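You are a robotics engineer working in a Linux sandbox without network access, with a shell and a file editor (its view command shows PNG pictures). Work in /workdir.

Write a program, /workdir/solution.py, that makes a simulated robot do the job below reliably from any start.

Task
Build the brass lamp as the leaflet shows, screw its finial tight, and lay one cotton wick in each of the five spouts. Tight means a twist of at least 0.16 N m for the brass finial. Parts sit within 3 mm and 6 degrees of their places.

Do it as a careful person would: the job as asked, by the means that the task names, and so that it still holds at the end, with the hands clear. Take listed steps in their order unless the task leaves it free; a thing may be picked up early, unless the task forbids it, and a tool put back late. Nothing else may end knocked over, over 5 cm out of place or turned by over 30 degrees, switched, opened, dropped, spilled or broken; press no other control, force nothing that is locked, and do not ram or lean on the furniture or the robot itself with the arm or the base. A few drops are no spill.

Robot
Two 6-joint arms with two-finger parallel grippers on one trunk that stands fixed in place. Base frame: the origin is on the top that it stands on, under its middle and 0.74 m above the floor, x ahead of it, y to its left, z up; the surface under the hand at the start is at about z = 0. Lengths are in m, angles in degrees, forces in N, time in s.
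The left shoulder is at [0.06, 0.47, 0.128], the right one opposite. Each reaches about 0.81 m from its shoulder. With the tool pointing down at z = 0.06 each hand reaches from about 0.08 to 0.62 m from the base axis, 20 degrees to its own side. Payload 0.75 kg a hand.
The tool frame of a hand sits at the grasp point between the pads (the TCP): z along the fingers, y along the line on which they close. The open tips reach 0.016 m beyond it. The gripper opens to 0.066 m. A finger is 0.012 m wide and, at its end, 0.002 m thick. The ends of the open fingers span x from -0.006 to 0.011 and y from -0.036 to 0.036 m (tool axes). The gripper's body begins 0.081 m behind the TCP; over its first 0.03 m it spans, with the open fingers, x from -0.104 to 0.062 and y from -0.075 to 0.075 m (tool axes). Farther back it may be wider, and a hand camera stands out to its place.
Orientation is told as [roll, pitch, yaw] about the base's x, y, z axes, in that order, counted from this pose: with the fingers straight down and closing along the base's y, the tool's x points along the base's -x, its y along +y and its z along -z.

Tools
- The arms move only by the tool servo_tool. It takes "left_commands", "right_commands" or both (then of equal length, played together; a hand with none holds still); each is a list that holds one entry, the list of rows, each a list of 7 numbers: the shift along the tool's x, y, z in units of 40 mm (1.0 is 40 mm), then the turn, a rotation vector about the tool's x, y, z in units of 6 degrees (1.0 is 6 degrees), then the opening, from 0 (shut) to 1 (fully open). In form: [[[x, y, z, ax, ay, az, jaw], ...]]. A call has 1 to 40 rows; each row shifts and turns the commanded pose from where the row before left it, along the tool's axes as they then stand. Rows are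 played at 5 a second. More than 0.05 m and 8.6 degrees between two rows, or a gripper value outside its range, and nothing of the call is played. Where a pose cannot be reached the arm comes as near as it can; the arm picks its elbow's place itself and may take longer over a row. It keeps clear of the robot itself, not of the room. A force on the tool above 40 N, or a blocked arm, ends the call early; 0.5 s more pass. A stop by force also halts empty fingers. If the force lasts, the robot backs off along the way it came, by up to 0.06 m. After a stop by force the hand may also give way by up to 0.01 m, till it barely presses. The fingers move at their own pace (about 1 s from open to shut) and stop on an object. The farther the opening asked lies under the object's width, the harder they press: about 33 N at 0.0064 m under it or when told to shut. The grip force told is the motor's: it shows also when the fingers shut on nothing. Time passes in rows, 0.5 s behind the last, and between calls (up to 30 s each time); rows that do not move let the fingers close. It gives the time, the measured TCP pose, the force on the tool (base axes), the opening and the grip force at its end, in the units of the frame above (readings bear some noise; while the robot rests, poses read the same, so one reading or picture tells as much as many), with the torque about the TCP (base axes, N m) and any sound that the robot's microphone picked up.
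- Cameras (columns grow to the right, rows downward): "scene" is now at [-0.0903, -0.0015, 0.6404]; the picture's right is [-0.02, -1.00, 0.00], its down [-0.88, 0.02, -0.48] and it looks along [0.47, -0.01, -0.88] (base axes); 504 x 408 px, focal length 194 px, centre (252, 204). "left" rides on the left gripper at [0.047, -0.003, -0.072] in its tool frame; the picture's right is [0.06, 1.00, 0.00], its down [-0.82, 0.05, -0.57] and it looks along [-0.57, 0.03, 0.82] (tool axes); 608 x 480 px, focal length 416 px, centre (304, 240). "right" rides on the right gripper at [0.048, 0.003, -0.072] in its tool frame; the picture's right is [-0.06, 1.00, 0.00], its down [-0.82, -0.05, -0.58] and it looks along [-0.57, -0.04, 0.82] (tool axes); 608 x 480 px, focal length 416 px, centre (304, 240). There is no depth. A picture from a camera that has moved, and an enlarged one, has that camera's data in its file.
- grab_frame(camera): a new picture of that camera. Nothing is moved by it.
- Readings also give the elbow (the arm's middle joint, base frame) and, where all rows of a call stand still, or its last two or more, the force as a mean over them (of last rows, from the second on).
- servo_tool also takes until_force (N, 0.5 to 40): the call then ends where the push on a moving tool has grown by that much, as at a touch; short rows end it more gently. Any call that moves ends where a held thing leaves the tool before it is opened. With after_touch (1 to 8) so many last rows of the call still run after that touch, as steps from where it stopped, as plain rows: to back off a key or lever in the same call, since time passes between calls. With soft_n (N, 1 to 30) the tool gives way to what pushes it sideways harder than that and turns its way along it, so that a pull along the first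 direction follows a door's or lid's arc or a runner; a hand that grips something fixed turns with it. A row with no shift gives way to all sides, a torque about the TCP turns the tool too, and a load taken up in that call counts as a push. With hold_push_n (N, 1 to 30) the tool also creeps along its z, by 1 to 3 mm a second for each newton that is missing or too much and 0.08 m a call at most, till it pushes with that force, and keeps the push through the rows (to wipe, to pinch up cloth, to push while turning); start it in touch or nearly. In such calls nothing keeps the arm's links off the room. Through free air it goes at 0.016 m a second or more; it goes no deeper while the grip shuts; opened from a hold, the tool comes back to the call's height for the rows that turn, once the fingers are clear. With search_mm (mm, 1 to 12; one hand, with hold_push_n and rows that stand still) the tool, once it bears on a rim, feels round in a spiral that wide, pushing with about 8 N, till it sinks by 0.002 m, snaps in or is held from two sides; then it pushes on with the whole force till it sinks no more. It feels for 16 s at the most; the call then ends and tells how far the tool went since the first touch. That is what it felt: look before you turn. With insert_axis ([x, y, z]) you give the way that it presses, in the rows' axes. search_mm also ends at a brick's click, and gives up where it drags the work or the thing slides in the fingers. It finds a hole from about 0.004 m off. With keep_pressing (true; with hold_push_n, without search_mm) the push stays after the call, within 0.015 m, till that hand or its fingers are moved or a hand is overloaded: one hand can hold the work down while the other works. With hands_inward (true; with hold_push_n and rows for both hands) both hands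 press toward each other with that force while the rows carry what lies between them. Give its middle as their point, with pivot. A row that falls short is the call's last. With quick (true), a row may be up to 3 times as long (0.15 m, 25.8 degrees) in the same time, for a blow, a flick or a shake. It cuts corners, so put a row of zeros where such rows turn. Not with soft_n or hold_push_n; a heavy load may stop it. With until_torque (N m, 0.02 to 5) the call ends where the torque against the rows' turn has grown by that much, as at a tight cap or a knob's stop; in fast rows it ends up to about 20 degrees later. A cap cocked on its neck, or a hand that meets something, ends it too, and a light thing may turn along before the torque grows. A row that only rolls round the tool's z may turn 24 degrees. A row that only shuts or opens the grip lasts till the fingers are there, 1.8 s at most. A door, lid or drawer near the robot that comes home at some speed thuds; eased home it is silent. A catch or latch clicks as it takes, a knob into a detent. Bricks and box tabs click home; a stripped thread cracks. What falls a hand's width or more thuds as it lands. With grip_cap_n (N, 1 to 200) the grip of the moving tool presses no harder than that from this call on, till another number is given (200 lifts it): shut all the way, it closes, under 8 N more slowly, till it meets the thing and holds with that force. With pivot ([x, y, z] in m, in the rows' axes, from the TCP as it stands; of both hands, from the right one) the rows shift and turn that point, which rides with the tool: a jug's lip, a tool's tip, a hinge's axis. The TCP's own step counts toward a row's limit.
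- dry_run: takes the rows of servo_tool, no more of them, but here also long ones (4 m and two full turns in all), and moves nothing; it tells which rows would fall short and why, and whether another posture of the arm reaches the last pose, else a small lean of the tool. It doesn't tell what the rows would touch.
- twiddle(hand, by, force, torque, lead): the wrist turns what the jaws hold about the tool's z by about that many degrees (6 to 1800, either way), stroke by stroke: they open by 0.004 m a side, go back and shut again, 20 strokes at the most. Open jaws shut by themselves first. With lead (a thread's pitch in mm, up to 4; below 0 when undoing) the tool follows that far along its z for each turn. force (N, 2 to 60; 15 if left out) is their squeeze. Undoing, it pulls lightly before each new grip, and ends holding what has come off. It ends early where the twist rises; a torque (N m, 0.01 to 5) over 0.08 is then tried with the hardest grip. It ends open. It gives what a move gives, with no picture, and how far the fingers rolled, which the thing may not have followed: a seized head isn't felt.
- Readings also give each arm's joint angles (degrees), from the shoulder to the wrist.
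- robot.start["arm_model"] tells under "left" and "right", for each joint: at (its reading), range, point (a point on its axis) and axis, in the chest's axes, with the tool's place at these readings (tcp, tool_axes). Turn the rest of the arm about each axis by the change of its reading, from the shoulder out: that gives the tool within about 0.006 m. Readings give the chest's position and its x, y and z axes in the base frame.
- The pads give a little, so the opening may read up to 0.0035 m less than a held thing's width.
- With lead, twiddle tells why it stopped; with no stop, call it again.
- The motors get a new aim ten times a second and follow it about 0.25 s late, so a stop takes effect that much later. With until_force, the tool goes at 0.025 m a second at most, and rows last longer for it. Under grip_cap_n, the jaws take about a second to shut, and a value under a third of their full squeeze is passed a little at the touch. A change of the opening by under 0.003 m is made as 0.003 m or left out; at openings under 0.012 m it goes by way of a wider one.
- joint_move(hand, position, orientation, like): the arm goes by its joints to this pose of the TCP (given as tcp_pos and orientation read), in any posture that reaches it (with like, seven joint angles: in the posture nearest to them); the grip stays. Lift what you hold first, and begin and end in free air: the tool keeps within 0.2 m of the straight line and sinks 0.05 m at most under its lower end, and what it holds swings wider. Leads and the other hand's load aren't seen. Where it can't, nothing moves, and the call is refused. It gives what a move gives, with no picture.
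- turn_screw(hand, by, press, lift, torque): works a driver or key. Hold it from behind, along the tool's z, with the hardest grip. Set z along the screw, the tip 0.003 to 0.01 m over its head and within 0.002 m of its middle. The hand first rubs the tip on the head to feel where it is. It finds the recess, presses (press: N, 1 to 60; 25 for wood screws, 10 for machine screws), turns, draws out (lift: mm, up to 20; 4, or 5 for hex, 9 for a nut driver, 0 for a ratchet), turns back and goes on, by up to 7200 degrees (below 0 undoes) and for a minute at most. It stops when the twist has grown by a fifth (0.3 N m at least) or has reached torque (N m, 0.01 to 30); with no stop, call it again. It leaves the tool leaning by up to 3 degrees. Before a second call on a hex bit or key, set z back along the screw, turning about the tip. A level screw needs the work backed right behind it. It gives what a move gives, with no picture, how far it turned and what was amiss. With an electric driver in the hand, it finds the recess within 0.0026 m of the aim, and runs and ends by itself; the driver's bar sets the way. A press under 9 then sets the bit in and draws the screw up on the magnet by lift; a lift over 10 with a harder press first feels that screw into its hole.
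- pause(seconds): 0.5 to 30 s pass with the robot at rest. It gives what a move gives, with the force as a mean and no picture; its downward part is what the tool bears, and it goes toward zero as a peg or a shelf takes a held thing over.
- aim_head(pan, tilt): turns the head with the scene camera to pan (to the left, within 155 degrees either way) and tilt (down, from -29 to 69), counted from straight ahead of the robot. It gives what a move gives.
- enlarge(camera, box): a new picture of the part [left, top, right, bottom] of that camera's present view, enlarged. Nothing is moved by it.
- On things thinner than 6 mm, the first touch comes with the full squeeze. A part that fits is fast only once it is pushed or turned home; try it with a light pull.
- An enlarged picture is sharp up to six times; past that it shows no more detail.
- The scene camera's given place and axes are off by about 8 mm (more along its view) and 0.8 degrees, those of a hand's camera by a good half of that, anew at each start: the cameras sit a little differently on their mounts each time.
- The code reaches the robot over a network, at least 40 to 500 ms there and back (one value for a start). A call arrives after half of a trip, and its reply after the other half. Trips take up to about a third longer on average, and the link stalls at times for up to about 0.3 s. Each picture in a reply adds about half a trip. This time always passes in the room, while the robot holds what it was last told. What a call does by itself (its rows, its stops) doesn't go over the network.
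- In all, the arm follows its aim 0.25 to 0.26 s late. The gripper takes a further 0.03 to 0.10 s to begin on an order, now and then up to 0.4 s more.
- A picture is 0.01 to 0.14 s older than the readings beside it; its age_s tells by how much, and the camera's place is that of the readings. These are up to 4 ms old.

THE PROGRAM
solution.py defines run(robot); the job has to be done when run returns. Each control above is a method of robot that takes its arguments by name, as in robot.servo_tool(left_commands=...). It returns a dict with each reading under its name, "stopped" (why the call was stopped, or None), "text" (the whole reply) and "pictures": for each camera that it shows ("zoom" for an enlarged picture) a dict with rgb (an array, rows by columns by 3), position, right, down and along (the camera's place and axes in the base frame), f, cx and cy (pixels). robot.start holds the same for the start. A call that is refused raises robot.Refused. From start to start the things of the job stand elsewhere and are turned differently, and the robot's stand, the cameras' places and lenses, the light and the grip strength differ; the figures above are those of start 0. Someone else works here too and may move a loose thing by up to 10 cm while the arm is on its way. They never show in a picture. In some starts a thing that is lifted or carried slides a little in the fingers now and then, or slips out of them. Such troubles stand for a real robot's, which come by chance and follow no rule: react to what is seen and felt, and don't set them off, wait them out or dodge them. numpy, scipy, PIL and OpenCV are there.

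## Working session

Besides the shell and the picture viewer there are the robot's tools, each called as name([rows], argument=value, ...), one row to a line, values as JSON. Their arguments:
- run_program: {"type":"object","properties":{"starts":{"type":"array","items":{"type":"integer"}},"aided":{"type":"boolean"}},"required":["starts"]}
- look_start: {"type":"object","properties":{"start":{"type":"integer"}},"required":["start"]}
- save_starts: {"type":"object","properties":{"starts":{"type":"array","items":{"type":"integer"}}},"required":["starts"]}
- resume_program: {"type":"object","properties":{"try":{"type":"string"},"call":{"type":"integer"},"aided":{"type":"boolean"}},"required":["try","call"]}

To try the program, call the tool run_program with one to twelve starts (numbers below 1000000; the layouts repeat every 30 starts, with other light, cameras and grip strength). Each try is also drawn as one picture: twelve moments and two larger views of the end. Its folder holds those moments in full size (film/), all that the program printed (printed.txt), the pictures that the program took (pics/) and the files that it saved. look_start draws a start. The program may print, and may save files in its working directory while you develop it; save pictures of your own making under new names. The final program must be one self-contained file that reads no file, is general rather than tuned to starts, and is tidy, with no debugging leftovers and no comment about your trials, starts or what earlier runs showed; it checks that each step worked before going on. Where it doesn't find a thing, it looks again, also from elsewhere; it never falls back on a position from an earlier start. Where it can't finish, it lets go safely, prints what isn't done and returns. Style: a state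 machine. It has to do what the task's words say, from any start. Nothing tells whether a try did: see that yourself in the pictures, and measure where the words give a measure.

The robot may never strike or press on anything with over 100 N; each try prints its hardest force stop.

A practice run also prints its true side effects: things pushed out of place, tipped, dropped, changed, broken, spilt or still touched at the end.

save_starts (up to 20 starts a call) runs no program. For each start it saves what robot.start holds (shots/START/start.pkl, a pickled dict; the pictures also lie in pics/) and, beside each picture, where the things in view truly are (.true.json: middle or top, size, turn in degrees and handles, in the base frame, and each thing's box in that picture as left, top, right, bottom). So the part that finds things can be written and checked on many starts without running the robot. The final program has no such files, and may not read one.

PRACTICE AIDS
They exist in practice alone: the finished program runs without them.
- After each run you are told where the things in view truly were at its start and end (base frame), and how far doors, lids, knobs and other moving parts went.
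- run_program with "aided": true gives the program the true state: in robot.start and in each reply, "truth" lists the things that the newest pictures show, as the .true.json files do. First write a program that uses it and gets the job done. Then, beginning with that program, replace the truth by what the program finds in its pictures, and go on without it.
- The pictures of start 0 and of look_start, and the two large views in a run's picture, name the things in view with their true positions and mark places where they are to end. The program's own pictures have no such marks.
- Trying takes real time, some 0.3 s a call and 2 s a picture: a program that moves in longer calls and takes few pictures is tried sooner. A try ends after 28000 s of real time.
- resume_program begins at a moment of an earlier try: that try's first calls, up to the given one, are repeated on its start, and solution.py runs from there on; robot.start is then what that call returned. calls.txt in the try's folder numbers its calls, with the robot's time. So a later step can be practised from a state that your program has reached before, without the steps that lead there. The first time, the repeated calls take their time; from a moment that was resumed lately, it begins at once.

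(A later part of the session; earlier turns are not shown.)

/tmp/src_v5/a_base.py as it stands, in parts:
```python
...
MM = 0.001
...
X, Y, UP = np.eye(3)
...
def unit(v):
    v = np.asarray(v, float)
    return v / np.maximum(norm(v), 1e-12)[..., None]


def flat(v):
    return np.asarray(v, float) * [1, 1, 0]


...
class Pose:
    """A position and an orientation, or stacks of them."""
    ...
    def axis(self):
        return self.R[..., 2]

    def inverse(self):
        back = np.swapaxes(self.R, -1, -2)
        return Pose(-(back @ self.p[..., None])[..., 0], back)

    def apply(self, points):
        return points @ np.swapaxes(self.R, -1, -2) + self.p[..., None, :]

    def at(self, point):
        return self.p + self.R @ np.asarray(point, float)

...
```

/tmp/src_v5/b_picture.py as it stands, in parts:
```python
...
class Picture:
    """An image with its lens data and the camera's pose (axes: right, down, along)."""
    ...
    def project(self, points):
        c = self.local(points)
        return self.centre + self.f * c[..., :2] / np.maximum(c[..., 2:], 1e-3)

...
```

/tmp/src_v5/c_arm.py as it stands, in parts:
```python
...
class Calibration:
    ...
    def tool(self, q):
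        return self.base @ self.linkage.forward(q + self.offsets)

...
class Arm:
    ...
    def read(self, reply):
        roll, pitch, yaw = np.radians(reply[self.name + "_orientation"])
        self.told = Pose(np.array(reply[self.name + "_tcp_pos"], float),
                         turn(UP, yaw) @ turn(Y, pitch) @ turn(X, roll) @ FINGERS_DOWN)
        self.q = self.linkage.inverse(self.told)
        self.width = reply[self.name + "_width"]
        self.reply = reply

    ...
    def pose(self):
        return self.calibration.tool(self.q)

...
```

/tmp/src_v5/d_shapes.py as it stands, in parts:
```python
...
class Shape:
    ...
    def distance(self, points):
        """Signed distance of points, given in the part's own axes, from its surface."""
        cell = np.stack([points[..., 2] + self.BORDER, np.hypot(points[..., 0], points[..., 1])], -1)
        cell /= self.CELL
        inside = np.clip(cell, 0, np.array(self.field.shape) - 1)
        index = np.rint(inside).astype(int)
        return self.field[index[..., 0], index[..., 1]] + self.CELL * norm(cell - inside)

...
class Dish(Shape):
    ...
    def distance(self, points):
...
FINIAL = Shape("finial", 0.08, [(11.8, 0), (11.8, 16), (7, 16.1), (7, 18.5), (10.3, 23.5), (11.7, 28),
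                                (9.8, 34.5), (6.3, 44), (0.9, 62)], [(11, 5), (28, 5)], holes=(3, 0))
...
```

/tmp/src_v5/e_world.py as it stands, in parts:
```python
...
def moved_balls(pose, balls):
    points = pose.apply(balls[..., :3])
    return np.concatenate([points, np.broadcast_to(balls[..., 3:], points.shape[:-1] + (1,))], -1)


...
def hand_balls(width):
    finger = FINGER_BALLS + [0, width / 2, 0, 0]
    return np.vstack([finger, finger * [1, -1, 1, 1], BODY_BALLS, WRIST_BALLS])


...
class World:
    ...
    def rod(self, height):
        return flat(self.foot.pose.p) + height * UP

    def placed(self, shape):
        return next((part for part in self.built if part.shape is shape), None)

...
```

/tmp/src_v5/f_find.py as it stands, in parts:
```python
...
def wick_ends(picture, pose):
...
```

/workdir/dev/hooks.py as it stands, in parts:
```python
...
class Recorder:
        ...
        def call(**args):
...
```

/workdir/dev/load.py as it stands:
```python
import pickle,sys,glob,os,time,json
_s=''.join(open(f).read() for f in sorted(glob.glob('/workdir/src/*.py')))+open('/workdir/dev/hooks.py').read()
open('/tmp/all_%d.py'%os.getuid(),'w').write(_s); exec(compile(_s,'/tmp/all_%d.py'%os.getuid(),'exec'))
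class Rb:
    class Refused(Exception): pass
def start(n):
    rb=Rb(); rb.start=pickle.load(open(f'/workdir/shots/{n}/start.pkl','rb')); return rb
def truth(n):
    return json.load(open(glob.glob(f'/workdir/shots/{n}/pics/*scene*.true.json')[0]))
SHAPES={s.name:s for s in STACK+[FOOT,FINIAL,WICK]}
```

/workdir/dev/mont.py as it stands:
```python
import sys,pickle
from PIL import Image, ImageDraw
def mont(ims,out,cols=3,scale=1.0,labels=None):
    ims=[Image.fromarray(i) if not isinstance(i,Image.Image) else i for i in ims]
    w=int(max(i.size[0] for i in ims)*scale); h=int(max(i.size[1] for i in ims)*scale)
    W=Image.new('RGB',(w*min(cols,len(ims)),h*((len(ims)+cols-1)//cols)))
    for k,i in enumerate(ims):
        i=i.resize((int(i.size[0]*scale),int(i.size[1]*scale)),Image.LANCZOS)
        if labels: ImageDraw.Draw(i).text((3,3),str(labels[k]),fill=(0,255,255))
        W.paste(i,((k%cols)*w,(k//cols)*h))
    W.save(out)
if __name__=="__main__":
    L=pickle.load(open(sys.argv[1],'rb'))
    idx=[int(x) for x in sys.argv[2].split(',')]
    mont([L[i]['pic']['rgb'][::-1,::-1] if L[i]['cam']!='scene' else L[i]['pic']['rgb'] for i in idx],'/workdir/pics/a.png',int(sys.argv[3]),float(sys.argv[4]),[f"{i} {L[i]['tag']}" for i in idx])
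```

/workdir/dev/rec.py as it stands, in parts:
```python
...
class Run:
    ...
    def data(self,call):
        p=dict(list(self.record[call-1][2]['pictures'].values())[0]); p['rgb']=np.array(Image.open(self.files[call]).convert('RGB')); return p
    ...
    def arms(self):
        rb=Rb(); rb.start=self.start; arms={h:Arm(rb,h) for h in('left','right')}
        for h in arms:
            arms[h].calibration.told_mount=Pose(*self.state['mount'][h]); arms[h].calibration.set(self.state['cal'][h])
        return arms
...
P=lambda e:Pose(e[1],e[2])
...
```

```bash
cd /workdir && grep -H "Setback\|taken to be\|TEXT" runs/017_start*/printed.txt | cut -c1-190 | sed 's/runs.017_//;s/.printed.txt//' | grep -v start49; grep -h "calibrated" runs/01[67]_start*/printed.txt | sed 's/.*calibrated//' | cut -c1-170 | awk '{print}' | sort | uniq | head -60
```

```text
start38:Setback: the large collar isn't seen where it was
start39:Setback: the fingers don't get round the wick
start40:Setback: the fingers don't get round the wick
start42:Setback: the bell piece doesn't get over the rod
start45:[208   367]    TEXT servo_tool ['stopped in row 5 (right hand): the held thing left the tool; the commanded pose is now the measured one']
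start45:Setback: the right arm was stopped: stopped in row 5 (right hand): the held thing left the tool; the commanded pose is now the measured one
 left [0.16 0.96 0.54 0.14 0.26 0.45 0.79] [-0.35  0.61  0.08  2.59 -0.43 -0.55] [-1.82 -5.35  0.07] [ 0.21 -0.53 -0.35] [ 1.04 -2.59  1.05]
 left [0.18 0.17 1.22 0.77 0.61 0.98 1.3 ] [-0.54  0.21  0.26  2.14 -2.33  0.36] [ 2.51 -0.71 -0.55] [-0.1  -0.25 -0.54] [ 4.38  0.93 -6.3 ]
 left [0.19 0.48 1.   0.63 0.44 0.8  0.36] [-0.1   0.44 -0.12  0.25  0.93  0.9 ] [ 10.89 -15.45   0.23] [-0.16 -0.23 -0.1 ] [-2.45 -1.04  9.74]
 left [0.22 1.32 1.82 0.49 0.51 0.5  0.82] [ 0.15 -0.2   0.32 -2.14 -1.09 -1.28] [ 6.   13.15  0.41] [-0.08  0.03  0.15] [-4.04  1.59  2.69]
 left [0.24 0.95 0.54 0.55 0.9  0.58 0.83] [-0.12  0.06 -0.24  1.25 -0.58  0.47] [-20.95 -14.76  -0.57] [-0.24  0.06 -0.12] [0.53 0.46 1.62]
 left [0.25 0.77 1.72 1.05 0.94 1.24 0.5 ] [-0.03  0.43 -0.03  2.81  1.08  1.43] [ -6.66 -16.26  -0.12] [ 0.06 -0.25 -0.03] [3.18 1.5  3.5 ]
 left [0.39 1.28 1.72 0.79 0.18 1.31 1.15] [ 0.08 -0.15  0.23  0.41 -2.42 -2.44] [-29.57 -10.61   0.44] [-0.09  0.1   0.08] [-5.32 -1.98  5.03]
 left [0.54 1.42 0.83 1.64 2.03 1.28 2.27] [-0.17 -0.21  0.3   2.63 -0.88 -3.1 ] [-8.38 -8.86  0.19] [ 0.02 -0.1  -0.17] [ 2.09  3.01 -0.8 ]
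 left [0.57 0.26 0.39 0.89 0.48 0.24 0.6 ] [-0.57  0.23  0.33  0.42 -1.41  1.71] [10.71 -4.89  0.55] [-0.01 -0.31 -0.57] [ 7.63 -1.31 -2.19]
 left [0.57 0.41 0.38 0.76 0.54 0.47] [ 0.63  0.21  0.46 -0.37  0.97  0.17] [-9.68  6.94  0.14] [-0.08 -0.32  0.63] [-5.03 -4.19  3.87]
 left [0.6  0.98 0.65 0.79 0.27 0.96 0.59] [-0.33  0.14 -0.23  1.37 -0.27  0.45] [-18.81   6.75   0.56] [ 0.12 -0.05 -0.33] [-0.05  3.08  1.54]
 left [0.67 0.84 0.36 1.11 1.35 1.31 1.14] [-0.04  0.41 -0.36  0.42 -0.02  4.73] [ 9.12 14.77 -0.33] [-0.18 -0.03 -0.04] [ 3.81 -0.17 -1.63]
 left [0.7  0.79 0.84 0.99 1.49 1.14 1.25] [-0.39 -0.08  0.12  0.52 -0.06  0.65] [10.5  19.07 -0.89] [ 0.01  0.01 -0.39] [-0.4  -1.39 -4.55]
 left [0.74 0.21 0.94 1.85 1.17 1.83 0.87] [ 0.82  0.16  0.37 -4.44  0.06  0.12] [10.25  0.49  0.12] [-0.28 -0.31  0.82] [ 6.55 -2.78 -9.3 ]
 left [0.95 1.29 2.19 1.09 2.23 1.07 0.91] [-0.4  -0.12  0.31  1.84 -1.16  2.51] [ 10.6  -11.3   -0.74] [ 0.02  0.05 -0.4 ] [ 7.39 -2.17 -7.8 ]
 left [1.   0.41 1.22 3.53 0.55 1.48 0.74] [ 0.07  0.32  0.57 -1.77 -0.45 -0.55] [8.24 8.8  2.33] [ 0.04 -0.37  0.07] [ 0.66  3.44 -1.48]
 left [1.18 0.36 3.7  1.97 1.85 0.78 1.55] [ 0.17  0.05 -0.48 -0.07 -0.24 -2.11] [  2.16 -23.36  -0.73] [-0.14  0.28  0.17] [ 5.97  0.25 -7.34]
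 left [1.27 2.32 0.71 1.9  1.78 0.99 0.72] [-0.34  0.32 -0.09  3.46  1.79 -0.58] [-16.07  -5.66  -1.43] [-0.06 -0.17 -0.34] [ 8.03 -3.19 -7.73]
 left [1.3  2.26 1.45 1.48 0.85 1.31 1.47] [-0.67  0.03 -0.19  2.24 -2.28  0.78] [-25.09   4.22   1.52] [ 0.18  0.38 -0.67] [ 3.94 -0.59 -4.78]
 left [1.36 0.72 0.27 1.03 0.9  1.2  0.09] [-0.76 -0.64  0.55  3.2  -0.82 -2.19] [0.77 6.34 0.59] [ 0.21  0.44 -0.77] [ 0.28  0.45 -2.87]
 left [1.45 2.52 3.33 3.25 0.56 1.08 4.45] [ 0.46 -0.13 -0.69 -4.19  1.37 -1.27] [-0.9   9.53  0.09] [-0.66  0.58  0.46] [4.85 6.6  3.33]
 left [1.48 2.27 0.57 1.08 1.66 0.11 1.09] [-0.5   0.    0.35  1.44  1.63 -1.83] [16.18 -2.36  0.25] [-0.09  0.11 -0.5 ] [ 7.96 -0.04 -7.76]
 left [1.51 0.68 2.03 2.93 1.99 0.49] [0.04 0.24 0.23 0.9  1.31 0.52] [-3.94  2.71  1.27] [ 0.01 -0.06  0.04] [ 1.55 -3.34  5.05]
 left [1.62 1.96 2.29 2.29 2.8  0.82 1.92] [ 0.62 -0.36 -0.21 -3.9  -2.98 -0.92] [-19.49   7.22  -3.22] [-0.29  0.29  0.62] [-4.39  1.49  8.1 ]
 right [0.25 0.89 0.46 1.36 1.   0.92 1.1 ] [-0.61  0.59  0.18  2.65  0.91  0.34] [5.86 5.1  2.18] [ 0.53 -0.28 -0.61] [ 3.23 -0.83  1.48]
 right [0.31 0.97 1.78 1.06 1.47 0.07 1.66] [-0.    0.41 -0.4   0.74 -2.28  2.55] [-6.88 -5.07 -0.95] [ 0.14 -0.15 -0.  ] [ 2.04 -1.02  1.13]
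 right [0.31 1.11 0.35 1.62 0.29 0.74 1.52] [-0.25  0.46 -0.33  2.1   0.21 -3.24] [-19.38 -12.97   1.08] [ 0.17 -0.14 -0.25] [ 6.81  0.86 -4.81]
 right [0.42 0.13 0.74 1.17 1.01 0.41 0.81] [-0.39  0.22  0.12  1.65  1.27 -1.73] [-15.05   6.92  -0.08] [ 0.34 -0.26 -0.39] [ 0.94 -1.9  -0.13]
 right [0.42 0.43 1.97 1.24 0.93 1.38 0.71] [ 0.26 -0.01 -0.04 -1.13  0.08 -2.83] [11.37 -1.34 -1.16] [ 0.06 -0.02  0.26] [ 1.84  2.87 -2.6 ]
 right [0.43 1.33 0.78 1.29 0.94 0.38 0.83] [ 0.07  0.06  0.05 -1.85  0.08 -0.63] [-12.94   7.77   0.03] [0.04 0.11 0.07] [-2.87  2.71  2.11]
 right [0.47 0.89 0.94 0.82 0.61 0.41 1.26] [ 0.21 -0.25  0.1  -1.57  0.48 -2.36] [  7.11 -12.25  -1.3 ] [-0.27  0.08  0.21] [-2.79  0.12  0.21]
 right [0.47 1.13 0.34 0.87 0.73 1.13 0.72] [-0.73 -0.02 -0.19  2.75  0.32 -1.42] [-26.89   4.32   0.49] [-0.    0.13 -0.73] [ 9.24  0.34 -9.22]
 right [0.66 3.61 1.51 3.95 2.11 0.47 3.38] [ 0.87  0.93 -0.6  -4.6  -2.24  5.01] [  1.63 -20.7    0.7 ] [-0.4  -0.39  0.87] [-0.89  1.49  2.28]
 right [0.83 0.59 0.45 0.28 0.79 0.3  1.23] [ 0.78  0.01  0.39 -3.5  -0.37 -3.95] [ 0.39  6.35 -0.62] [-0.14 -0.06  0.78] [ -0.23  -2.78 -10.72]
 right [0.85 2.5  2.01 2.01 1.27 0.7  1.51] [ 0.58  0.25  0.02 -2.74  1.18  0.02] [-11.63 -12.08   0.86] [ 0.09 -0.24  0.58] [ 2.67 -1.77  1.48]
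 right [1.02 1.94 1.7  2.13 3.11 1.12 3.26] [ 0.27 -0.15  0.04 -2.45 -1.44  0.06] [0.4  2.24 2.24] [0.04 0.55 0.27] [ 3.26 -0.44 -5.28]
 right [1.04 1.04 0.74 1.35 1.03 2.87 1.19] [-0.29  0.01  0.11 -0.26 -1.36  1.3 ] [-4.37 -1.78  1.59] [ 0.09 -0.02 -0.29] [-1.32 -0.41  2.88]
 right [1.06 0.71 0.42 0.86 0.72 0.35 0.43] [ 0.63 -0.34 -0.16 -0.31 -1.24 -1.19] [-2.07  8.56 -1.2 ] [-0.15  0.26  0.63] [-1.22  4.29 -2.37]
 right [1.27 1.46 0.5  1.11 1.36 0.48 0.83] [ 0.19  0.3   0.63 -1.11  0.79  7.06] [17.49 16.79  1.95] [-0.11 -0.33  0.19] [-7.73 -2.08  1.89]
 right [1.32 2.75 4.06 5.29 0.34 1.85 2.57] [ 0.37  0.09  0.96 -5.45  0.2  -0.61] [ 4.24 -0.58  1.6 ] [0.19 0.03 0.37] [-2.54  4.49 -1.93]
 right [1.43 1.12 0.34 0.8  1.21 0.32 0.68] [ 0.22  0.27  0.59 -1.1   0.85  7.09] [17.49 16.61  1.46] [-0.09 -0.48  0.22] [-7.83 -2.07  1.83]
 right [1.48 0.97 1.75 2.07 1.38 1.79 2.16] [ 0.03  0.86 -0.17 -1.92 -0.88 -2.66] [-8.64  8.2   0.22] [ 0.29 -0.2   0.03] [-3.88  2.78  5.45]
 right [1.48 1.   0.94 0.83 1.7  0.24 1.15] [ 0.15  0.1   0.59 -1.08  0.91  6.99] [17.47 17.21  2.22] [-0.22 -0.26  0.15] [-7.91 -2.11  1.76]
 right [1.48 1.9  1.4  4.58 2.11 0.56 0.9 ] [-0.73  0.27 -0.31  3.44 -0.72  0.49] [  4.65 -12.44  -1.31] [ 0.33  0.03 -0.73] [ 1.27 -1.61 -0.02]
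 right [1.51 0.33 3.24 3.25 1.7  0.5  0.87] [-0.39  0.25 -0.53  4.4   1.82 -2.31] [  7.08 -18.95  -0.96] [ 0.3   0.01 -0.39] [-0.77 -0.65  2.81]
 right [1.57 0.87 1.12 0.37 0.8  1.1  0.84] [ 0.37 -0.23 -0.1  -1.23  1.21 -2.22] [-12.75  -1.94  -0.78] [-0.07  0.2   0.37] [-5.43  5.4   9.82]
 right [1.58 1.97 1.35 0.78 1.16 1.09 1.45] [ 0.16  0.32  0.21 -1.59 -1.41  1.25] [-1.07 13.52  1.37] [ 0.18 -0.07  0.16] [-3.07  0.39  2.43]
 right [1.66 0.74 1.33 2.17 0.82 2.65 0.25] [ 0.65  1.05 -0.21 -2.64  0.29  0.23] [-0.63  3.42  1.24] [ 0.2  -0.42  0.65] [ 0.86 -3.3  -1.47]
 right [1.68 1.4  0.2  0.92 1.38 0.3  0.79] [ 0.21  0.19  0.73 -1.15  0.76  7.06] [17.5  16.89  1.66] [-0.07 -0.5   0.21] [-7.83 -1.89  1.82]
 right [2.14 1.42 0.69 1.04 1.92 0.41 0.88] [ 0.17  0.18  0.57 -1.08  0.89  7.03] [17.61 16.78  2.06] [-0.18 -0.29  0.17] [-7.85 -2.11  1.81]
 right [2.28 1.24 0.92 0.89 1.9  0.57 1.05] [ 0.19  0.17  0.65 -1.09  0.81  7.09] [17.74 16.6   2.19] [-0.13 -0.3   0.19] [-7.86 -2.19  1.8 ]
 right [2.83 2.13 0.51 0.9  1.82 0.38 0.87] [ 0.23  0.29  0.72 -1.12  0.71  7.07] [17.46 16.47  1.32] [-0.06 -0.58  0.23] [-7.73 -1.92  1.9 ]
 right [3.07 2.45 1.75 0.67 1.14 0.35 1.56] [-0.67  0.56  0.02  2.25  0.77 -1.32] [ 4.29 17.76 -0.53] [ 0.34 -0.4  -0.67] [ 3.24 -0.04 -2.76]
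 right [3.26 2.89 1.29 1.34 1.51 0.78 3.67] [ 0.6   0.55  0.7  -2.11  0.17  0.67] [ 5.94 -4.33  3.07] [ 0.04 -0.71  0.6 ] [ 0.33  2.02 -2.23]
```

```bash
cd /workdir && n=$(grep -n "STATE find_dish" runs/017_start39/printed.txt | head -1 | cut -d: -f1); tail -n +$n runs/017_start39/printed.txt | grep -v "wick score\|STATE choose" | awk '/settle/{s=s $0; sub(/.*settle/,"",$0); t=t $0; next} {if(t!="")print "      settle" t; t=""; print}' | cut -c1-210 | head -130
```

```text
[370   667] STATE find_dish
[373   674] foot again 0.81 63 [ 1.65  0.17 -0.14]
[374   674] dish from the head [0.29 0.27 0.23 0.28 0.3  0.64 0.63 0.57 0.29 0.29 0.29 0.29] [-1.69 -0.72  0.98] [-0.17 -0.01 -0.5 ]
[374   674] plan wick lay_wick right 2.30 tilt 100.00 goal [  5.59  19.2  203.9 ] [ 68.   8. 121.  -9.  41.  72.] [ 58.  25.  59.   5.  80. -19.]
[374   674] STATE pick
[376   681] close look [-1.22 -0.17  0.  ] 179.86
      settle [ 0.69 -0.78 -0.51]
[379   687] closed 6.10 6.40 17.30
[380   688] STATE lay_wick
[382   694] dish 0.73 93 [-0.27  0.65 -2.2 ] [ 0.12 -0.08  0.05] [-0.76 -1.28  0.  ]
[382   694] held wick 1.00 7 [-0.36  0.01  9.44]
      settle [0.53 1.82 9.15] [0.51 1.7  8.93] [ 1.71  3.85 12.07] [ 0.56  3.14 11.55]
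[389   706] plan wick lay_wick right 1.64 tilt 100.00 goal [ 19.99   0.62 203.9 ] [ 68.   7. 121. -13.  51.  73.] [ 61.  28.  53. -18.  91.  56.]
[389   706] STATE pick
[391   712] close look [-1.13 -0.06  0.  ] 179.89
      settle [-2.07 -2.74 -1.77] [-0.68  0.52  1.27] [-0.3  -0.62 -1.62] [-0.69  0.49  0.76]
[397   722] closed 6.10 6.40 23.30
[398   723] STATE lay_wick
[400   728] dish 0.73 92 [-0.88 -0.76  0.11] [-0.06 -0.39  0.27] [-1.1  -0.67 -2.09]
[400   728] held wick 0.10 7 [-0.26  0.01  7.13]
      settle [-0.07 -0.95  2.4 ] [-0.58  0.16 -2.95] [-0.43 -0.14  1.88] [ 0.09 -0.68  2.2 ] [-0.25 -0.09  1.34] [-0.25  0.09  1.33]
[409   740] plan wick lay_wick right 1.90 tilt 80.00 goal [-16.54  11.25 203.9 ] [ 64.   3. 127. -13.  49.  69.] [64. 24. 59. -2. 90. 97.]
[409   740] STATE pick
[411   745] close look [-1.22  0.02  0.  ] 0.20
      settle [-0.78 -0.29 -0.34]
[414   751] closed 6.10 6.40 25.10
[415   752] STATE lay_wick
[417   758] dish 0.63 131 [-0.19  0.46  0.95] [ 0.21 -0.12  0.69] [-2.12 -1.2  -1.68]
[417   758] held wick 0.73 14 [-0.06 -0.   -0.16]
      settle [-0.47 -0.88  2.55] [0.33 1.33 0.15] [-0.44 -0.6   0.52]
[423   766] plan wick lay_wick right 1.53 tilt 80.00 goal [  6.76 -18.82 203.9 ] [ 50.   4. 126.   8.  60.  42.] [ 55.  25.  56.  -1. 101. 122.]
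[423   766] STATE pick
[425   771] close look [-0.28  0.03  0.  ] 179.93
      settle [-0.72  0.57  0.27]
[428   777] closed 6.10 6.40 16.80
[429   778] STATE lay_wick
[431   783] dish 0.88 105 [ 0.7   0.91 -0.08] [-0.05 -0.27  0.13] [-2.66 -1.27 -0.72]
[431   783] held wick 0.45 14 [ 0.06 -0.   -0.51]
      settle [-0.08 -0.71  1.71] [-0.7   0.14  1.11] [-0.29  0.22  0.29]
[437   792] plan wick lay_wick right 1.43 tilt 80.00 goal [-15.81 -12.25 203.9 ] [ 56.  -7. 139. -13.  46.  62.] [ 60.  23.  59.  -1. 100.  20.]
[437   792] STATE pick
[439   797] close look [-0.65 -0.25  0.  ] 0.28
      settle [-0.57 -0.77  0.11]
[442   803] closed 6.10 6.40 17.40
[443   805] STATE lay_wick
[445   809] dish 0.51 144 [ 0.24 -1.02 -0.68] [ 0.08  0.09 -0.13] [-1.96 -0.31 -0.69]
[445   809] held wick 0.78 14 [-0.16 -0.01 -0.09]
      settle [-0.56  0.2   1.22] [-0.51 -0.56  1.04] [-0.41 -0.32  0.01]
[451   817] STATE inspect
[453   822] dish 0.96 284 [0.26 0.26 0.32] [ 0.41 -0.25  0.27] [-1.75 -1.28 -1.35]
[453   822]   wick off [-0.16 -0.18 -1.25] 0.35
[453   822]   wick off [-0.42  1.04 -3.19] 1.74
[453   822]   wick off [-0.16  0.59 -0.06] 1.52
[453   822]   wick off [-0.16  0.35 -0.13] 0.35
[453   822]   wick off [-0.16 -0.48 -0.99] 2.98
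[453   822] plan wick lay_wick right 3.22 tilt 100.00 goal [  5.59  19.2  203.9 ] [ 58.  25.  59.   5.  81. -20.] [ 58.  25.  59.   5.  80. -19.]
[453   822] STATE pick
[455   830] dish 0.72 104 [ 0.42  0.14 -0.56] [ 0.28 -0.06  0.33] [-1.75 -1.28 -1.35]
      settle [ 1.44 -0.51 -0.81] [ 0.58 -0.6  -0.69]
[459   836] closed 7.60 6.40 26.00
[460   838] STATE lay_wick
[462   839] dish 0.75 93 [ 0.27 -0.06 -0.2 ] [ 0.28 -0.16  0.23] [-1.58 -1.17 -1.69]
[462   839] held wick 0.83 9 [-0.65  0.02 12.31]
      settle [-0.88  4.55 13.37] [-0.12  2.94  4.29] [-0.39  2.85  3.89] [-0.2   0.59 12.35] [ 0.02  0.98 11.85]
[470   851] STATE inspect
[472   857] dish 0.95 284 [-1.05 -2.41  0.84] [ 0.4  -0.23  0.4 ] [-1.55 -1.28 -1.64]
[472   857]   wick off [-0.45  0.32 -4.57] 0.91
[472   857]   wick off [-0.42  0.34 -2.97] 1.74
[472   857]   wick off [-0.42 -0.99 -2.98] 1.74
[472   857]   wick off [-0.57  0.71 -5.29] 1.74
[472   857]   wick off [-0.17  1.28 -1.42] 1.52
[472   857] plan wick lay_wick right 3.94 tilt 95.00 goal [  5.59  19.2  203.9 ] [ 58.  29.  51.   3.  89. -19.] [ 58.  30.  50.   3.  88. -18.]
[472   857] STATE pick
[474   866] dish 0.75 106 [-0.8  -2.2   0.13] [0.16 0.15 0.46] [-1.55 -1.28 -1.64]
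      settle [-0.1  -1.17  2.33] [-0.26 -0.39 -1.38] [-0.43 -0.38 -1.08]
[479   874] closed 6.10 6.40 16.70
[480   876] STATE lay_wick
[482   877] dish 0.78 96 [ 0.09 -0.18 -0.23] [ 0.36 -0.14  0.25] [-2.61 -3.45 -1.44]
[482   877] held wick 0.00 7 [0. 0. 0.]
      settle [-0.56  1.21  2.09] [-0.17  0.49  0.87] [ 0.7  -0.19  0.69]
[488   885] plan wick lay_wick right 2.89 tilt 100.00 goal [ 19.99   0.62 203.9 ] [ 61.  28.  54. -17.  90.  55.] [ 61.  28.  53. -18.  91.  56.]
[488   885] STATE pick
[490   891] dish 0.83 99 [-0.24  0.14 -0.92] [-0.04 -0.42  0.36] [-2.77 -3.71 -1.36]
      settle [ 0.02 -0.6   1.26] [0.8  2.2  0.96] [ 0.26  0.14 -0.44]
[495   899] closed 7.60 6.40 25.60
[496   901] STATE lay_wick
[498   902] dish 0.73 86 [-0.   -0.48  0.17] [-0.17 -0.37  0.24] [-3.17 -3.29 -1.97]
[498   902] held wick 0.10 7 [-0.3   0.01  8.17]
      settle [-0.54 -0.33  1.1 ] [-0.69 -0.14  3.02] [-0.1   0.61  1.03]
[504   910] plan wick lay_wick right 1.65 tilt 80.00 goal [-15.81 -12.25 203.9 ] [60. 23. 59. -1. 99. 22.] [ 60.  23.  59.  -1. 100.  20.]
[504   910] STATE pick
[506   916] dish 0.67 156 [ 0.72 -0.15  0.62] [-0.16 -0.33  0.11] [-3.31 -3.52 -1.51]
      settle [-0.03 -0.    1.44] [-0.02  0.22  1.25]
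[510   924] closed 6.10 6.40 17.10
[511   925] STATE lay_wick
[513   926] dish 0.50 140 [-0.36 -0.23 -0.35] [-0.02  0.06  1.97] [-2.65 -3.68 -1.01]
[513   926] held wick 0.76 14 [-0.35 -0.01 -0.39]
      settle [-0.79 -0.51  0.52] [-0.18 -0.1   1.25] [-0.53 -0.07  0.01]
[519   935] plan wick lay_wick right 1.69 tilt 75.00 goal [  6.76 -18.82 203.9 ] [ 53.  24.  59.   4.  97. -58.] [ 53.  24.  59.   3.  97. -58.]
[519   935] STATE pick
[521   940] dish 0.56 150 [0.1  1.29 0.45] [-0.07 -0.53  0.28] [-2.   -5.12 -1.31]
      settle [0.55 0.02 0.91]
[524   946] closed 6.10 6.40 16.60
[525   948] STATE lay_wick
[527   949] dish 0.50 137 [-0.24  0.17 -0.09] [ 0.1  -0.58  0.05] [-1.89 -3.74 -0.68]
[527   949] held wick 0.83 14 [-0.16 -0.01 -0.25]
      settle [-0.39 -0.55  2.06] [ 0.26 -0.08 -2.94] [-0.18  0.28 -0.26] [-0.63 -0.31  2.2 ] [ 0.48 -0.07 -0.43]
[535   959] STATE inspect
[537   966] dish 0.95 285 [-0.3   0.03 -0.23] [ 0.42 -0.24  0.33] [-2.31 -3.59 -0.69]
[537   966]   wick off [-0.05  0.44  0.66] 0.20
[537   966]   wick off [-0.17  1.71 -0.25] 0.35
[537   966]   wick off [-0.29 -0.92 -2.17] 1.52
[537   966]   wick off [-0.08  1.5   0.52] 0.20
[537   966]   wick off [-0.17  1.28 -1.42] 1.52
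[537   966] plan wick lay_wick right 3.22 tilt 100.00 goal [  5.59  19.2  203.9 ] [ 58.  25.  59.   4.  80. -17.] [ 58.  25.  59.   5.  80. -19.]
[537   966] STATE pick
[539   975] dish 0.71 94 [-0.27  0.26 -1.5 ] [0.23 0.07 0.38] [-2.31 -3.59 -0.69]
      settle [-0.4  -0.87  0.34]
[542   980] closed 8.00 6.40 25.30
[543   982] STATE lay_wick
[545   983] dish 0.79 85 [ 0.45 -0.33  0.26] [ 0.25 -0.2   0.25] [-2.84 -3.33 -2.05]
[545   983] held wick 0.57 14 [-0.72  0.02 13.25]
      settle [ 0.11  4.07 13.34] [0.32 3.41 9.68] [ 1.2   4.73 16.71] [ 0.54  3.03 16.41]
[552   994] STATE inspect
[554  1000] dish 0.94 286 [-2.93 -9.66  0.42] [ 0.36 -0.19  7.66] [-2.65 -3.69 -1.56]
[554  1000]   wick off [-0.16  0.29 -1.41] 0.35
[554  1000]   wick off [-0.36  0.63 -2.57] 1.52
[554  1000]   wick off [-0.32  1.6  -2.36] 0.35
[554  1000]   wick off [-0.67  0.07 -6.99] 3.31
[554  1000]   wick off [-0.17  1.   -1.5 ] 0.35
```

```bash
cd /workdir && cat dev/rec.py | head -50; cat > dev/t50.py <<'E'
"""held wick pictures: RUN call..."""
exec(open('/workdir/dev/rec.py').read().split("if __name__")[0])
r=Run(sys.argv[1]); ims=[]
for c in map(int,sys.argv[2:]):
    e=[k for k in r.kept if k.get('kind')=='dish' and k['call']==c][0]
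    d=r.data(e['picture'][1]); p=Picture(d); p.pose=Pose(*e['picture'][2:]); w=P(e['wick']); im=d['rgb'].copy()
    for pts,n,j in wick_ends(p,w):
        for q in p.project(pts): cv2.circle(im,tuple(int(v) for v in q),1,(255,0,0),-1)
    ims.append(im)
ims+=[ims[0]*0]*(-len(ims)%3)
cv2.imwrite('/workdir/pics/a.png',np.vstack([np.hstack(ims[i:i+3]) for i in range(0,len(ims),3)])[...,::-1])
E
python dev/t50.py 017_start39 382 400 417 431 462 545; grep -h "held wick" runs/017_start*/printed.txt | sed 's/.*held wick//; s/[][]//g' | awk '{printf "%s/%s:%s  ", $1,$2,$5} END{print ""}'
```

```text
exec(open('/workdir/dev/load.py').read())
sys.path.insert(0,'/workdir/dev')
from mont import mont
from PIL import Image
class Run:
    def __init__(self,tag):
        self.dir=(glob.glob(f'/workdir/runs/{tag}')+glob.glob(f'/workdir/runs/{tag}*'))[0]; d=pickle.load(open(self.dir+'/rec.pkl','rb'))
        self.start,self.record,self.kept,self.state,self.snaps=d['start'],d['record'],d['kept'],d.get('state'),d.get('snaps')
        files=sorted(f for f in glob.glob(self.dir+'/pics/*.png') if not os.path.basename(f).startswith('000'))
        files.sort(key=lambda f:int(os.path.basename(f).split('_')[0]))
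        calls=[i+1 for i,r in enumerate(self.record) if not isinstance(r[2],str) and r[2].get('pictures')]
        self.files=dict(zip(calls,files[len(files)-len(calls):]))
    def data(self,call):
        p=dict(list(self.record[call-1][2]['pictures'].values())[0]); p['rgb']=np.array(Image.open(self.files[call]).convert('RGB')); return p
    def picture(self,entry):
        _,call,p,R=entry; pic=Picture(self.data(call)); pic.pose=Pose(p,R); return pic
    def job(self,call=1e9):
        return thaw(pickle.loads(zlib.decompress([x for x in self.snaps if x[0]<=call][-1][2])),Rb(),{})
    def arms(self):
        rb=Rb(); rb.start=self.start; arms={h:Arm(rb,h) for h in('left','right')}
        for h in arms:
            arms[h].calibration.told_mount=Pose(*self.state['mount'][h]); arms[h].calibration.set(self.state['cal'][h])
        return arms
    def show(self,calls,cols=3,scale=1.0,out='/workdir/pics/a.png'):
        ims=[]
        for c in calls:
            a=self.record[c-1][1]; rgb=self.data(c)['rgb']
            rgb=(255*(rgb/255)**0.75).astype(np.uint8)
            ims.append(rgb if a.get('camera')=='scene' else np.ascontiguousarray(rgb[::-1,::-1]))
        mont(ims,out,cols,scale,['%d %s'%(c,self.record[c-1][1].get('camera')) for c in calls])
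P=lambda e:Pose(e[1],e[2])
def draw(p,groups,flip=True,k=1):
    im=cv2.resize((255*(p.rgb/255)**0.7).astype(np.uint8),None,fx=k,fy=k,interpolation=cv2.INTER_CUBIC)
    for pts,n,j in groups:
        for u in p.project(pts): cv2.circle(im,tuple(np.int32((u+0.5)*k*8-4).tolist()),12,(0,255,255) if j is brass_edge else (0,255,0),-1,cv2.LINE_AA,3)
    return np.ascontiguousarray(im[::-1,::-1]) if flip else im
if __name__=='__main__':
    r=Run(sys.argv[1])
    if len(sys.argv)>2: r.show([int(c) for c in sys.argv[2].split(',')],int(sys.argv[3]) if len(sys.argv)>3 else 3,float(sys.argv[4]) if len(sys.argv)>4 else 1)
    else: print(list(r.files))
def world_of(r):
    s=r.state; W=World(Pose(*s['board'])); W.rails=s['rails']; mk=lambda t:Part(SHAPES[t[0]],Pose(t[1],t[2]))
    W.foot=mk(s['foot']); W.loose=[mk(t) for t in s['loose']]; W.built=[mk(t) for t in s['built']]; return W
0.89/14:-0.57  0.76/14:0.45  0.08/7:0.51  0.52/14:-0.18  0.65/14:0.38  0.52/14:0.04  0.99/14:-0.22  0.18/8:-0.02  0.85/14:-0.19  0.71/14:-0.17  1.00/7:9.44  0.10/7:7.13  0.73/14:-0.16  0.45/14:-0.51  0.78/14:-0.09  0.83/9:12.31  0.00/7:0.  0.10/7:8.17  0.76/14:-0.39  0.83/14:-0.25  0.57/14:13.25  0.35/14:0.43  0.46/14:0.08  0.22/14:-2.57  0.33/9:11.7  0.43/14:-1.24  0.77/14:-0.63  0.43/14:2.19  0.43/7:1.87  0.28/14:0.1  0.56/11:-0.06  0.63/14:-0.84  0.37/14:0.74  0.49/7:2.11  0.63/14:2.5  0.51/14:0.92  0.43/14:0.07  0.82/10:0.02  0.66/14:0.17  0.66/14:-0.51  0.17/14:1.8  0.50/14:-0.13  0.69/14:-0.04  0.58/14:-0.77  0.71/14:-0.11  0.88/14:1.53  0.51/14:0.16  0.64/14:1.68  0.45/14:-1.26  0.69/14:1.1  0.46/14:0.1  0.90/14:-0.17  0.52/14:0.61  0.35/14:-0.23  0.68/14:1.11  0.92/14:0.8  0.22/7:-0.51  0.70/10:-0.06  0.17/7:0.01  0.81/14:1.32  0.51/14:2.18  0.28/14:-1.06  0.33/14:0.62  0.67/14:-1.03  0.64/14:0.17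  0.72/14:-0.51  
```

View /workdir/pics/a.png

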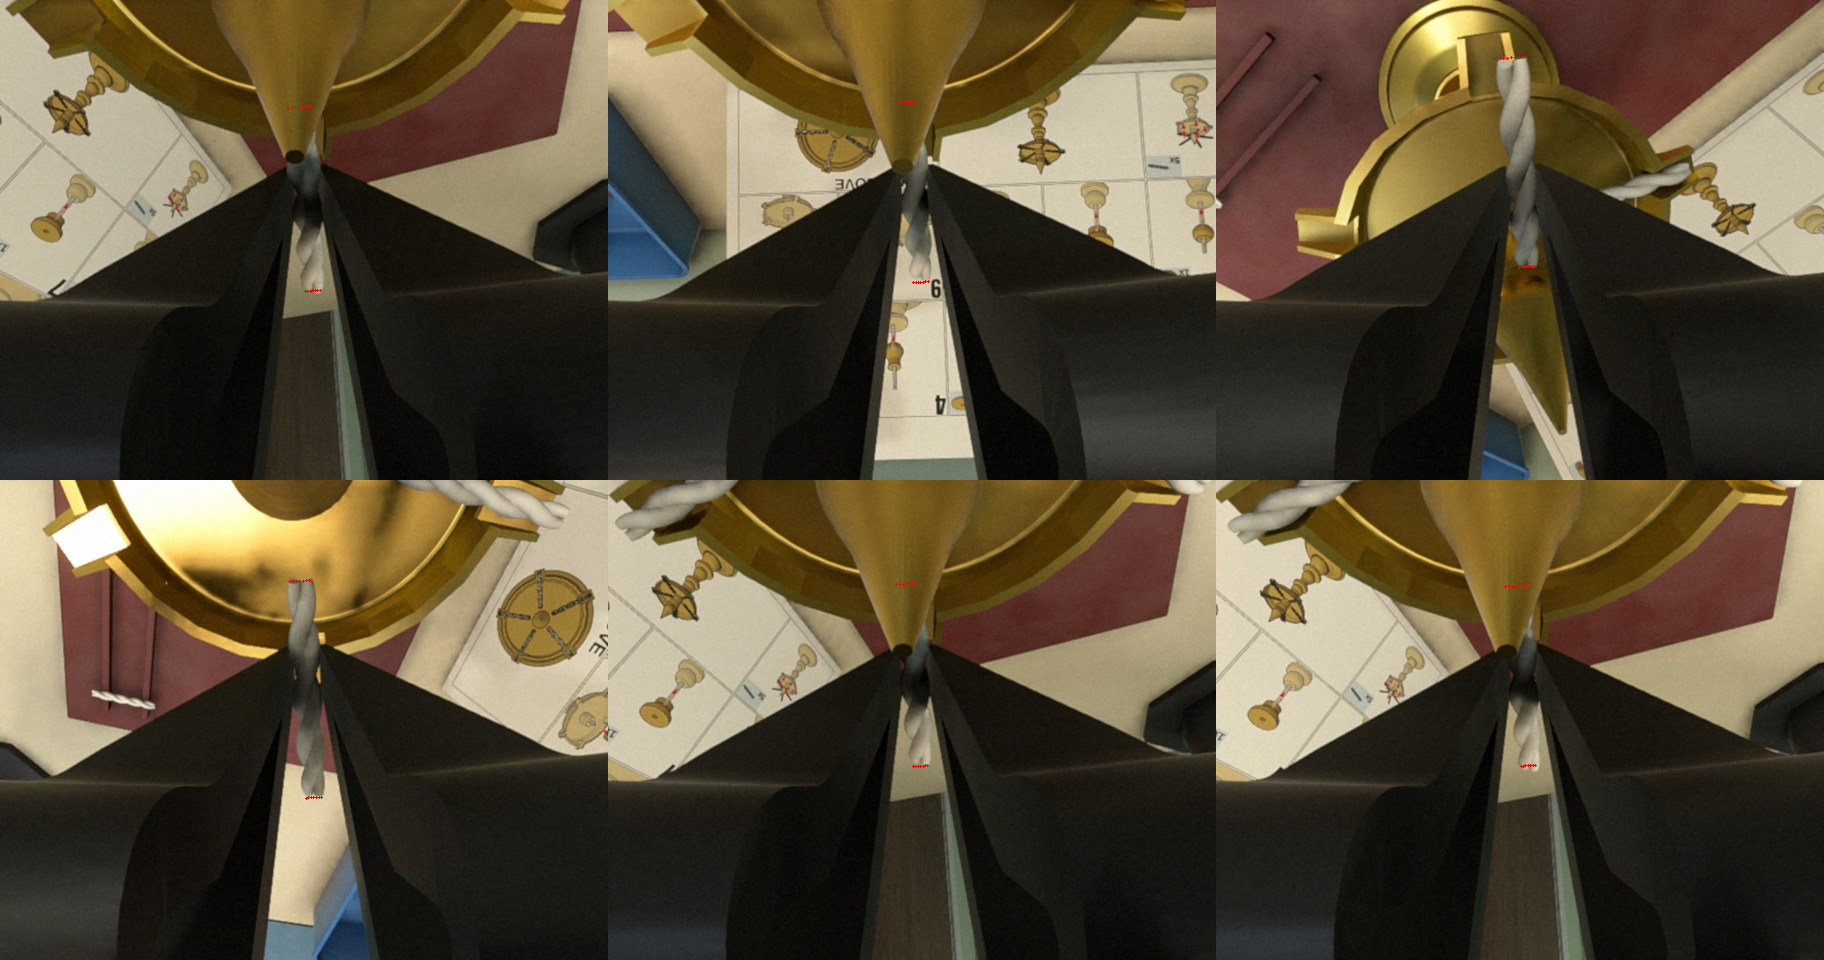

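```bash
cd /workdir && cat > dev/t51.py <<'E'
exec(open('/workdir/dev/rec.py').read().split("if __name__")[0])
import re
for d in sorted(glob.glob(f'/workdir/runs/{sys.argv[1]}_start*')):
    tag=os.path.basename(d); r=Run(tag); out=[]
    for k,(c,l,_) in enumerate(r.snaps):
        if l!='lay_wick': continue
        job=r.job(c); plan=job.plan; W=job.world; tool=plan.goal@plan.grip; fin=W.placed(FINIAL)
        g=[]
        for w in (0.0144,0.006):
            b=moved_balls(tool,hand_balls(w)); dd=fin.shape.distance(fin.pose.inverse().apply(b[:,:3]))-b[:,3]; g.append(dd.min()/MM)
        tip=tool.inverse().at(fin.pose.at(UP*0.062))/MM
        rad=unit(flat(plan.goal.p-W.rod(0)))
        out.append('%s%d %.0f/%.0f tip(%.0f,%.0f,%.0f) lean%.0f w%.1f'%('R' if plan.part.in_dish else '',c,*g,*tip,math.degrees(math.asin(-tool.axis@rad)),job.arms[plan.arm.name].width/MM))
    print(tag[4:],' | '.join(out))
E
python dev/t51.py 017
```

```text
start36 395 4/2 tip(-25,0,-66) lean-10 w6.1 | 413 8/5 tip(-32,0,-63) lean-5 w6.3 | 427 5/5 tip(31,0,-66) lean-10 w6.1 | 442 12/10 tip(-38,-0,-60) lean0 w6.1 | 455 22/21 tip(-54,-0,-46) lean15 w6.1
start38 374 4/2 tip(-25,0,-66) lean-10 w6.0 | 390 8/5 tip(-32,-0,-63) lean-5 w6.3 | 404 5/5 tip(31,-0,-66) lean-10 w6.0 | 417 10/10 tip(44,0,-60) lean-0 w6.0 | 430 22/21 tip(-54,0,-46) lean15 w6.3
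start39 380 4/1 tip(17,-0,-70) lean-20 w6.1 | 398 4/1 tip(17,-0,-70) lean-20 w6.1 | 415 8/6 tip(-38,14,-59) lean0 w6.1 | 429 10/10 tip(44,-0,-60) lean-0 w6.1 | 443 12/10 tip(-38,-0,-60) lean-0 w6.1 | R460 4/1 tip(17,-0,-70) lean-20 w6.1 | R480 6/4 tip(24,-0,-68) lean-15 w6.1 | R496 4/1 tip(17,-0,-70) lean-20 w6.1 | R511 12/10 tip(-38,-0,-60) lean-0 w6.1 | R525 16/14 tip(-44,0,-56) lean5 w6.1 | R543 4/1 tip(17,-0,-70) lean-20 w6.1
start40 412 8/5 tip(-32,-0,-63) lean-5 w6.0 | 428 5/5 tip(31,0,-66) lean-10 w6.3 | 441 4/2 tip(-25,0,-66) lean-10 w5.7 | 458 4/1 tip(17,-0,-70) lean-20 w4.8 | 507 10/10 tip(44,-0,-60) lean0 w5.7 | R524 8/5 tip(-32,-0,-63) lean-5 w6.0 | R538 8/5 tip(-32,0,-63) lean-5 w6.0 | R552 5/5 tip(31,0,-66) lean-10 w6.0 | R573 6/6 tip(38,-0,-63) lean-5 w6.0
start41 435 4/4 tip(31,-14,-65) lean-10 w6.0 | 452 16/14 tip(-44,-0,-56) lean5 w6.0 | 466 16/16 tip(47,27,-51) lean6 w6.2 | 486 14/14 tip(-47,27,-47) lean11 w6.0 | 501 22/21 tip(-54,0,-46) lean15 w6.0
start42 453 16/14 tip(-44,0,-56) lean5 w6.2 | 468 4/4 tip(31,-14,-65) lean-10 w6.0 | 486 3/3 tip(29,-27,-60) lean-9 w6.0 | 511 12/11 tip(-44,-14,-55) lean5 w6.2 | 526 12/11 tip(-44,14,-55) lean5 w6.0
start45 428 14/14 tip(-47,27,-47) lean11 w6.0 | 444 8/8 tip(35,-27,-58) lean-4 w6.0 | 458 8/8 tip(35,27,-58) lean-4 w6.3 | 472 12/11 tip(-44,14,-55) lean5 w6.3 | 486 12/11 tip(-44,-14,-55) lean5 w6.3
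start46 398 4/2 tip(-25,0,-66) lean-10 w6.1 | 412 12/10 tip(-38,0,-60) lean0 w6.1 | 426 12/11 tip(-44,-14,-55) lean5 w6.3 | 443 10/10 tip(44,-14,-59) lean0 w6.3 | 462 16/14 tip(-44,-0,-56) lean5 w6.3
start47 362 5/5 tip(31,0,-66) lean-10 w6.0 | 375 8/5 tip(-32,0,-63) lean-5 w6.0 | 389 5/5 tip(31,0,-66) lean-10 w6.0 | 403 13/13 tip(50,-0,-56) lean5 w6.0 | 417 14/14 tip(-47,-27,-47) lean11 w6.2 | R438 8/5 tip(-32,-0,-63) lean-5 w6.0
start49 
start50 369 4/1 tip(17,0,-70) lean-20 w6.0 | 383 6/4 tip(24,0,-68) lean-15 w6.0 | 398 6/4 tip(24,-0,-68) lean-15 w6.1 | 411 8/5 tip(-32,-0,-63) lean-5 w6.1 | 425 12/10 tip(-38,0,-60) lean-0 w6.1
start51 420 3/3 tip(29,-27,-60) lean-9 w6.0 | 437 3/3 tip(29,27,-60) lean-9 w6.0 | 462 12/11 tip(-44,14,-55) lean5 w6.0 | 476 12/11 tip(-44,-14,-55) lean5 w6.3 | 491 16/14 tip(-44,-0,-56) lean5 w6.3
```

```bash
cd /workdir && for s in 38 40 42; do echo == $s; grep -B14 -A7 "Setback" runs/017_start$s/printed.txt | cut -c1-200; done
```

```text
== 38
[ 62   150]   down to -29.0 [0.83 0.54 0.68] [0.5, -1.2, 0.1]
[ 63   152]   down to -41.0 [0.53 0.86 2.11] [1.1, -1.0, 0.1]
[ 64   154]   down to -55.0 [0.31 0.77 1.72] [1.1, 0.3, 0.1]
[ 65   156]   down to -75.0 [0.49 0.76 2.1 ] [0.7, 0.5, 0.5]
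[ 66   158]   down to -100.0 [0.48 0.63 1.73] [0.8, -1.5, 0.1]
[ 67   161]   down to -125.0 [0.63 0.78 2.55] [0.9, -1.1, 0.1]
[ 68   163]   down to -150.0 [0.31 1.   0.86] [0.5, 1.5, 0.8]
[ 69   165]   down to -175.0 [0.61 0.62 2.17] [0.9, -0.8, 0.5]
[ 70   167]   down to -184.0 [0.11 1.2  1.68] [1.1, -1.2, 0.2]
[ 73   170] seated 0.66 89 [ 1.48  0.89 -0.62]
[ 73   170] STATE choose
[ 73   170] plan large collar thread left 1.39 tilt 55.00 goal [0. 0. 1.] [-100.   21.  125.   45.   77. -150.] [ -81.   33.   84.   49.   91. -124.]
[ 73   170] STATE pick
[ 75   179] close look 0.00 [-0.96  0.81  0.18] [-0.  0. -0.]
Setback: the large collar isn't seen where it was
[ 75   179] STATE recover
[ 77   183] STATE survey
[ 82   191] foot again 0.74 76 [-0.12 -0.39 -0.11]
[ 82   191]    foot [260.91  64.52  28.  ] 0.00 0.00
[ 82   191]    oil dish [ 289.27 -115.58   24.53] 0.44 0.98
[ 82   191]    vase piece [330.93 188.63  34.42] 0.22 1.03
[ 82   191]    stem bead [246.76 324.64  21.87] 0.10 1.03
== 40
[468   924]      settle [1.54 0.4  1.23]
[469   925]      settle [1.56 0.43 1.2 ]
[472   928] STATE choose
[472   928] plan wick lay_wick left 5.77 tilt 75.00 goal [ -9.81 -17.43 203.9 ] [-81.  54.  45.  18.  59. -85.] [ -65.   28.   53.    9.  102. -122.]
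[472   928] STATE pick
[474   935] close look [ 4.1  -1.57  0.  ] 0.28
[476   939]      settle [-2.19 -0.5   3.36]
[477   941]      settle [-1.78 -1.6   3.44]
[478   942]      settle [-1.44 -1.7   3.33]
[479   944]      settle [-1.1  -1.16  3.3 ]
[480   945]      settle [-0.93 -0.99  3.22]
[481   946]      settle [-1.04 -1.    3.23]
[482   948]      settle [-1.03 -1.1   3.21]
[483   949]      settle [-1.   -1.08  3.21]
Setback: the fingers don't get round the wick
[483   949] STATE recover
[486   953] STATE survey
[491   960] foot again 0.74 63 [-0.19 -0.16 -0.12]
[491   960]    foot [304.52  93.07  28.  ] 0.00 0.00
[491   960]    wick [ 209.32 -155.24   23.2 ] 90.00 0.00
[491   960] STATE calibrate_arms
[491   960] STATE choose
== 42
[ 59   122]   down to -17.5 [-0.28  1.25  2.02] [2.8, -14.8, 1.0]
[ 60   124]   down to -29.0 [0.34 0.52 1.18] [-0.7, -0.4, -0.1]
[ 61   126]   down to -41.0 [0.29 0.87 2.54] [-0.9, -3.1, 2.8]
[ 62   128]   down to -55.0 [-0.29  1.03  0.49] [0.0, -1.0, -0.5]
[ 63   130]   down to -75.0 [0.03 1.19 1.87] [-0.7, 0.6, 0.0]
[ 64   131]   down to -100.0 [-0.07  1.56 15.56] [-0.2, -2.1, -0.4]
[ 65   134]   wiggled [ -0.13   0.18 -72.85] from -84.4
[ 67   137]   down to -75.0 [-0.92  1.11 15.68] [0.2, 1.7, -1.0]
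[ 68   140]   wiggled [ -0.66   0.58 -47.57] from -59.3
[ 70   142]   down to -41.0 [-0.66  1.14 15.63] [0.3, -2.3, -0.2]
[ 71   146]   wiggled [ -0.6   -0.25 -11.89] from -25.4
[ 73   147] in hand 0.63 0.64 72 [ 0.63 -0.15 -0.23] [-0.14  1.67  0.22] 26.30
[ 74   149]      settle [-1.13  1.6  18.57]
[ 75   151]      settle [-0.97  0.15 18.06]
Setback: the bell piece doesn't get over the rod
[ 75   151] STATE recover
[ 76   152] STATE put_back
[ 80   163] STATE recover
[ 82   165] STATE survey
[ 87   172] foot again 0.75 76 [-0.96 -0.52 -0.06]
[ 87   172]    foot [331.06  33.44  28.  ] 0.00 0.00
[ 87   172]    oil dish [ 358.73 -146.46   24.52] 0.31 0.98
```

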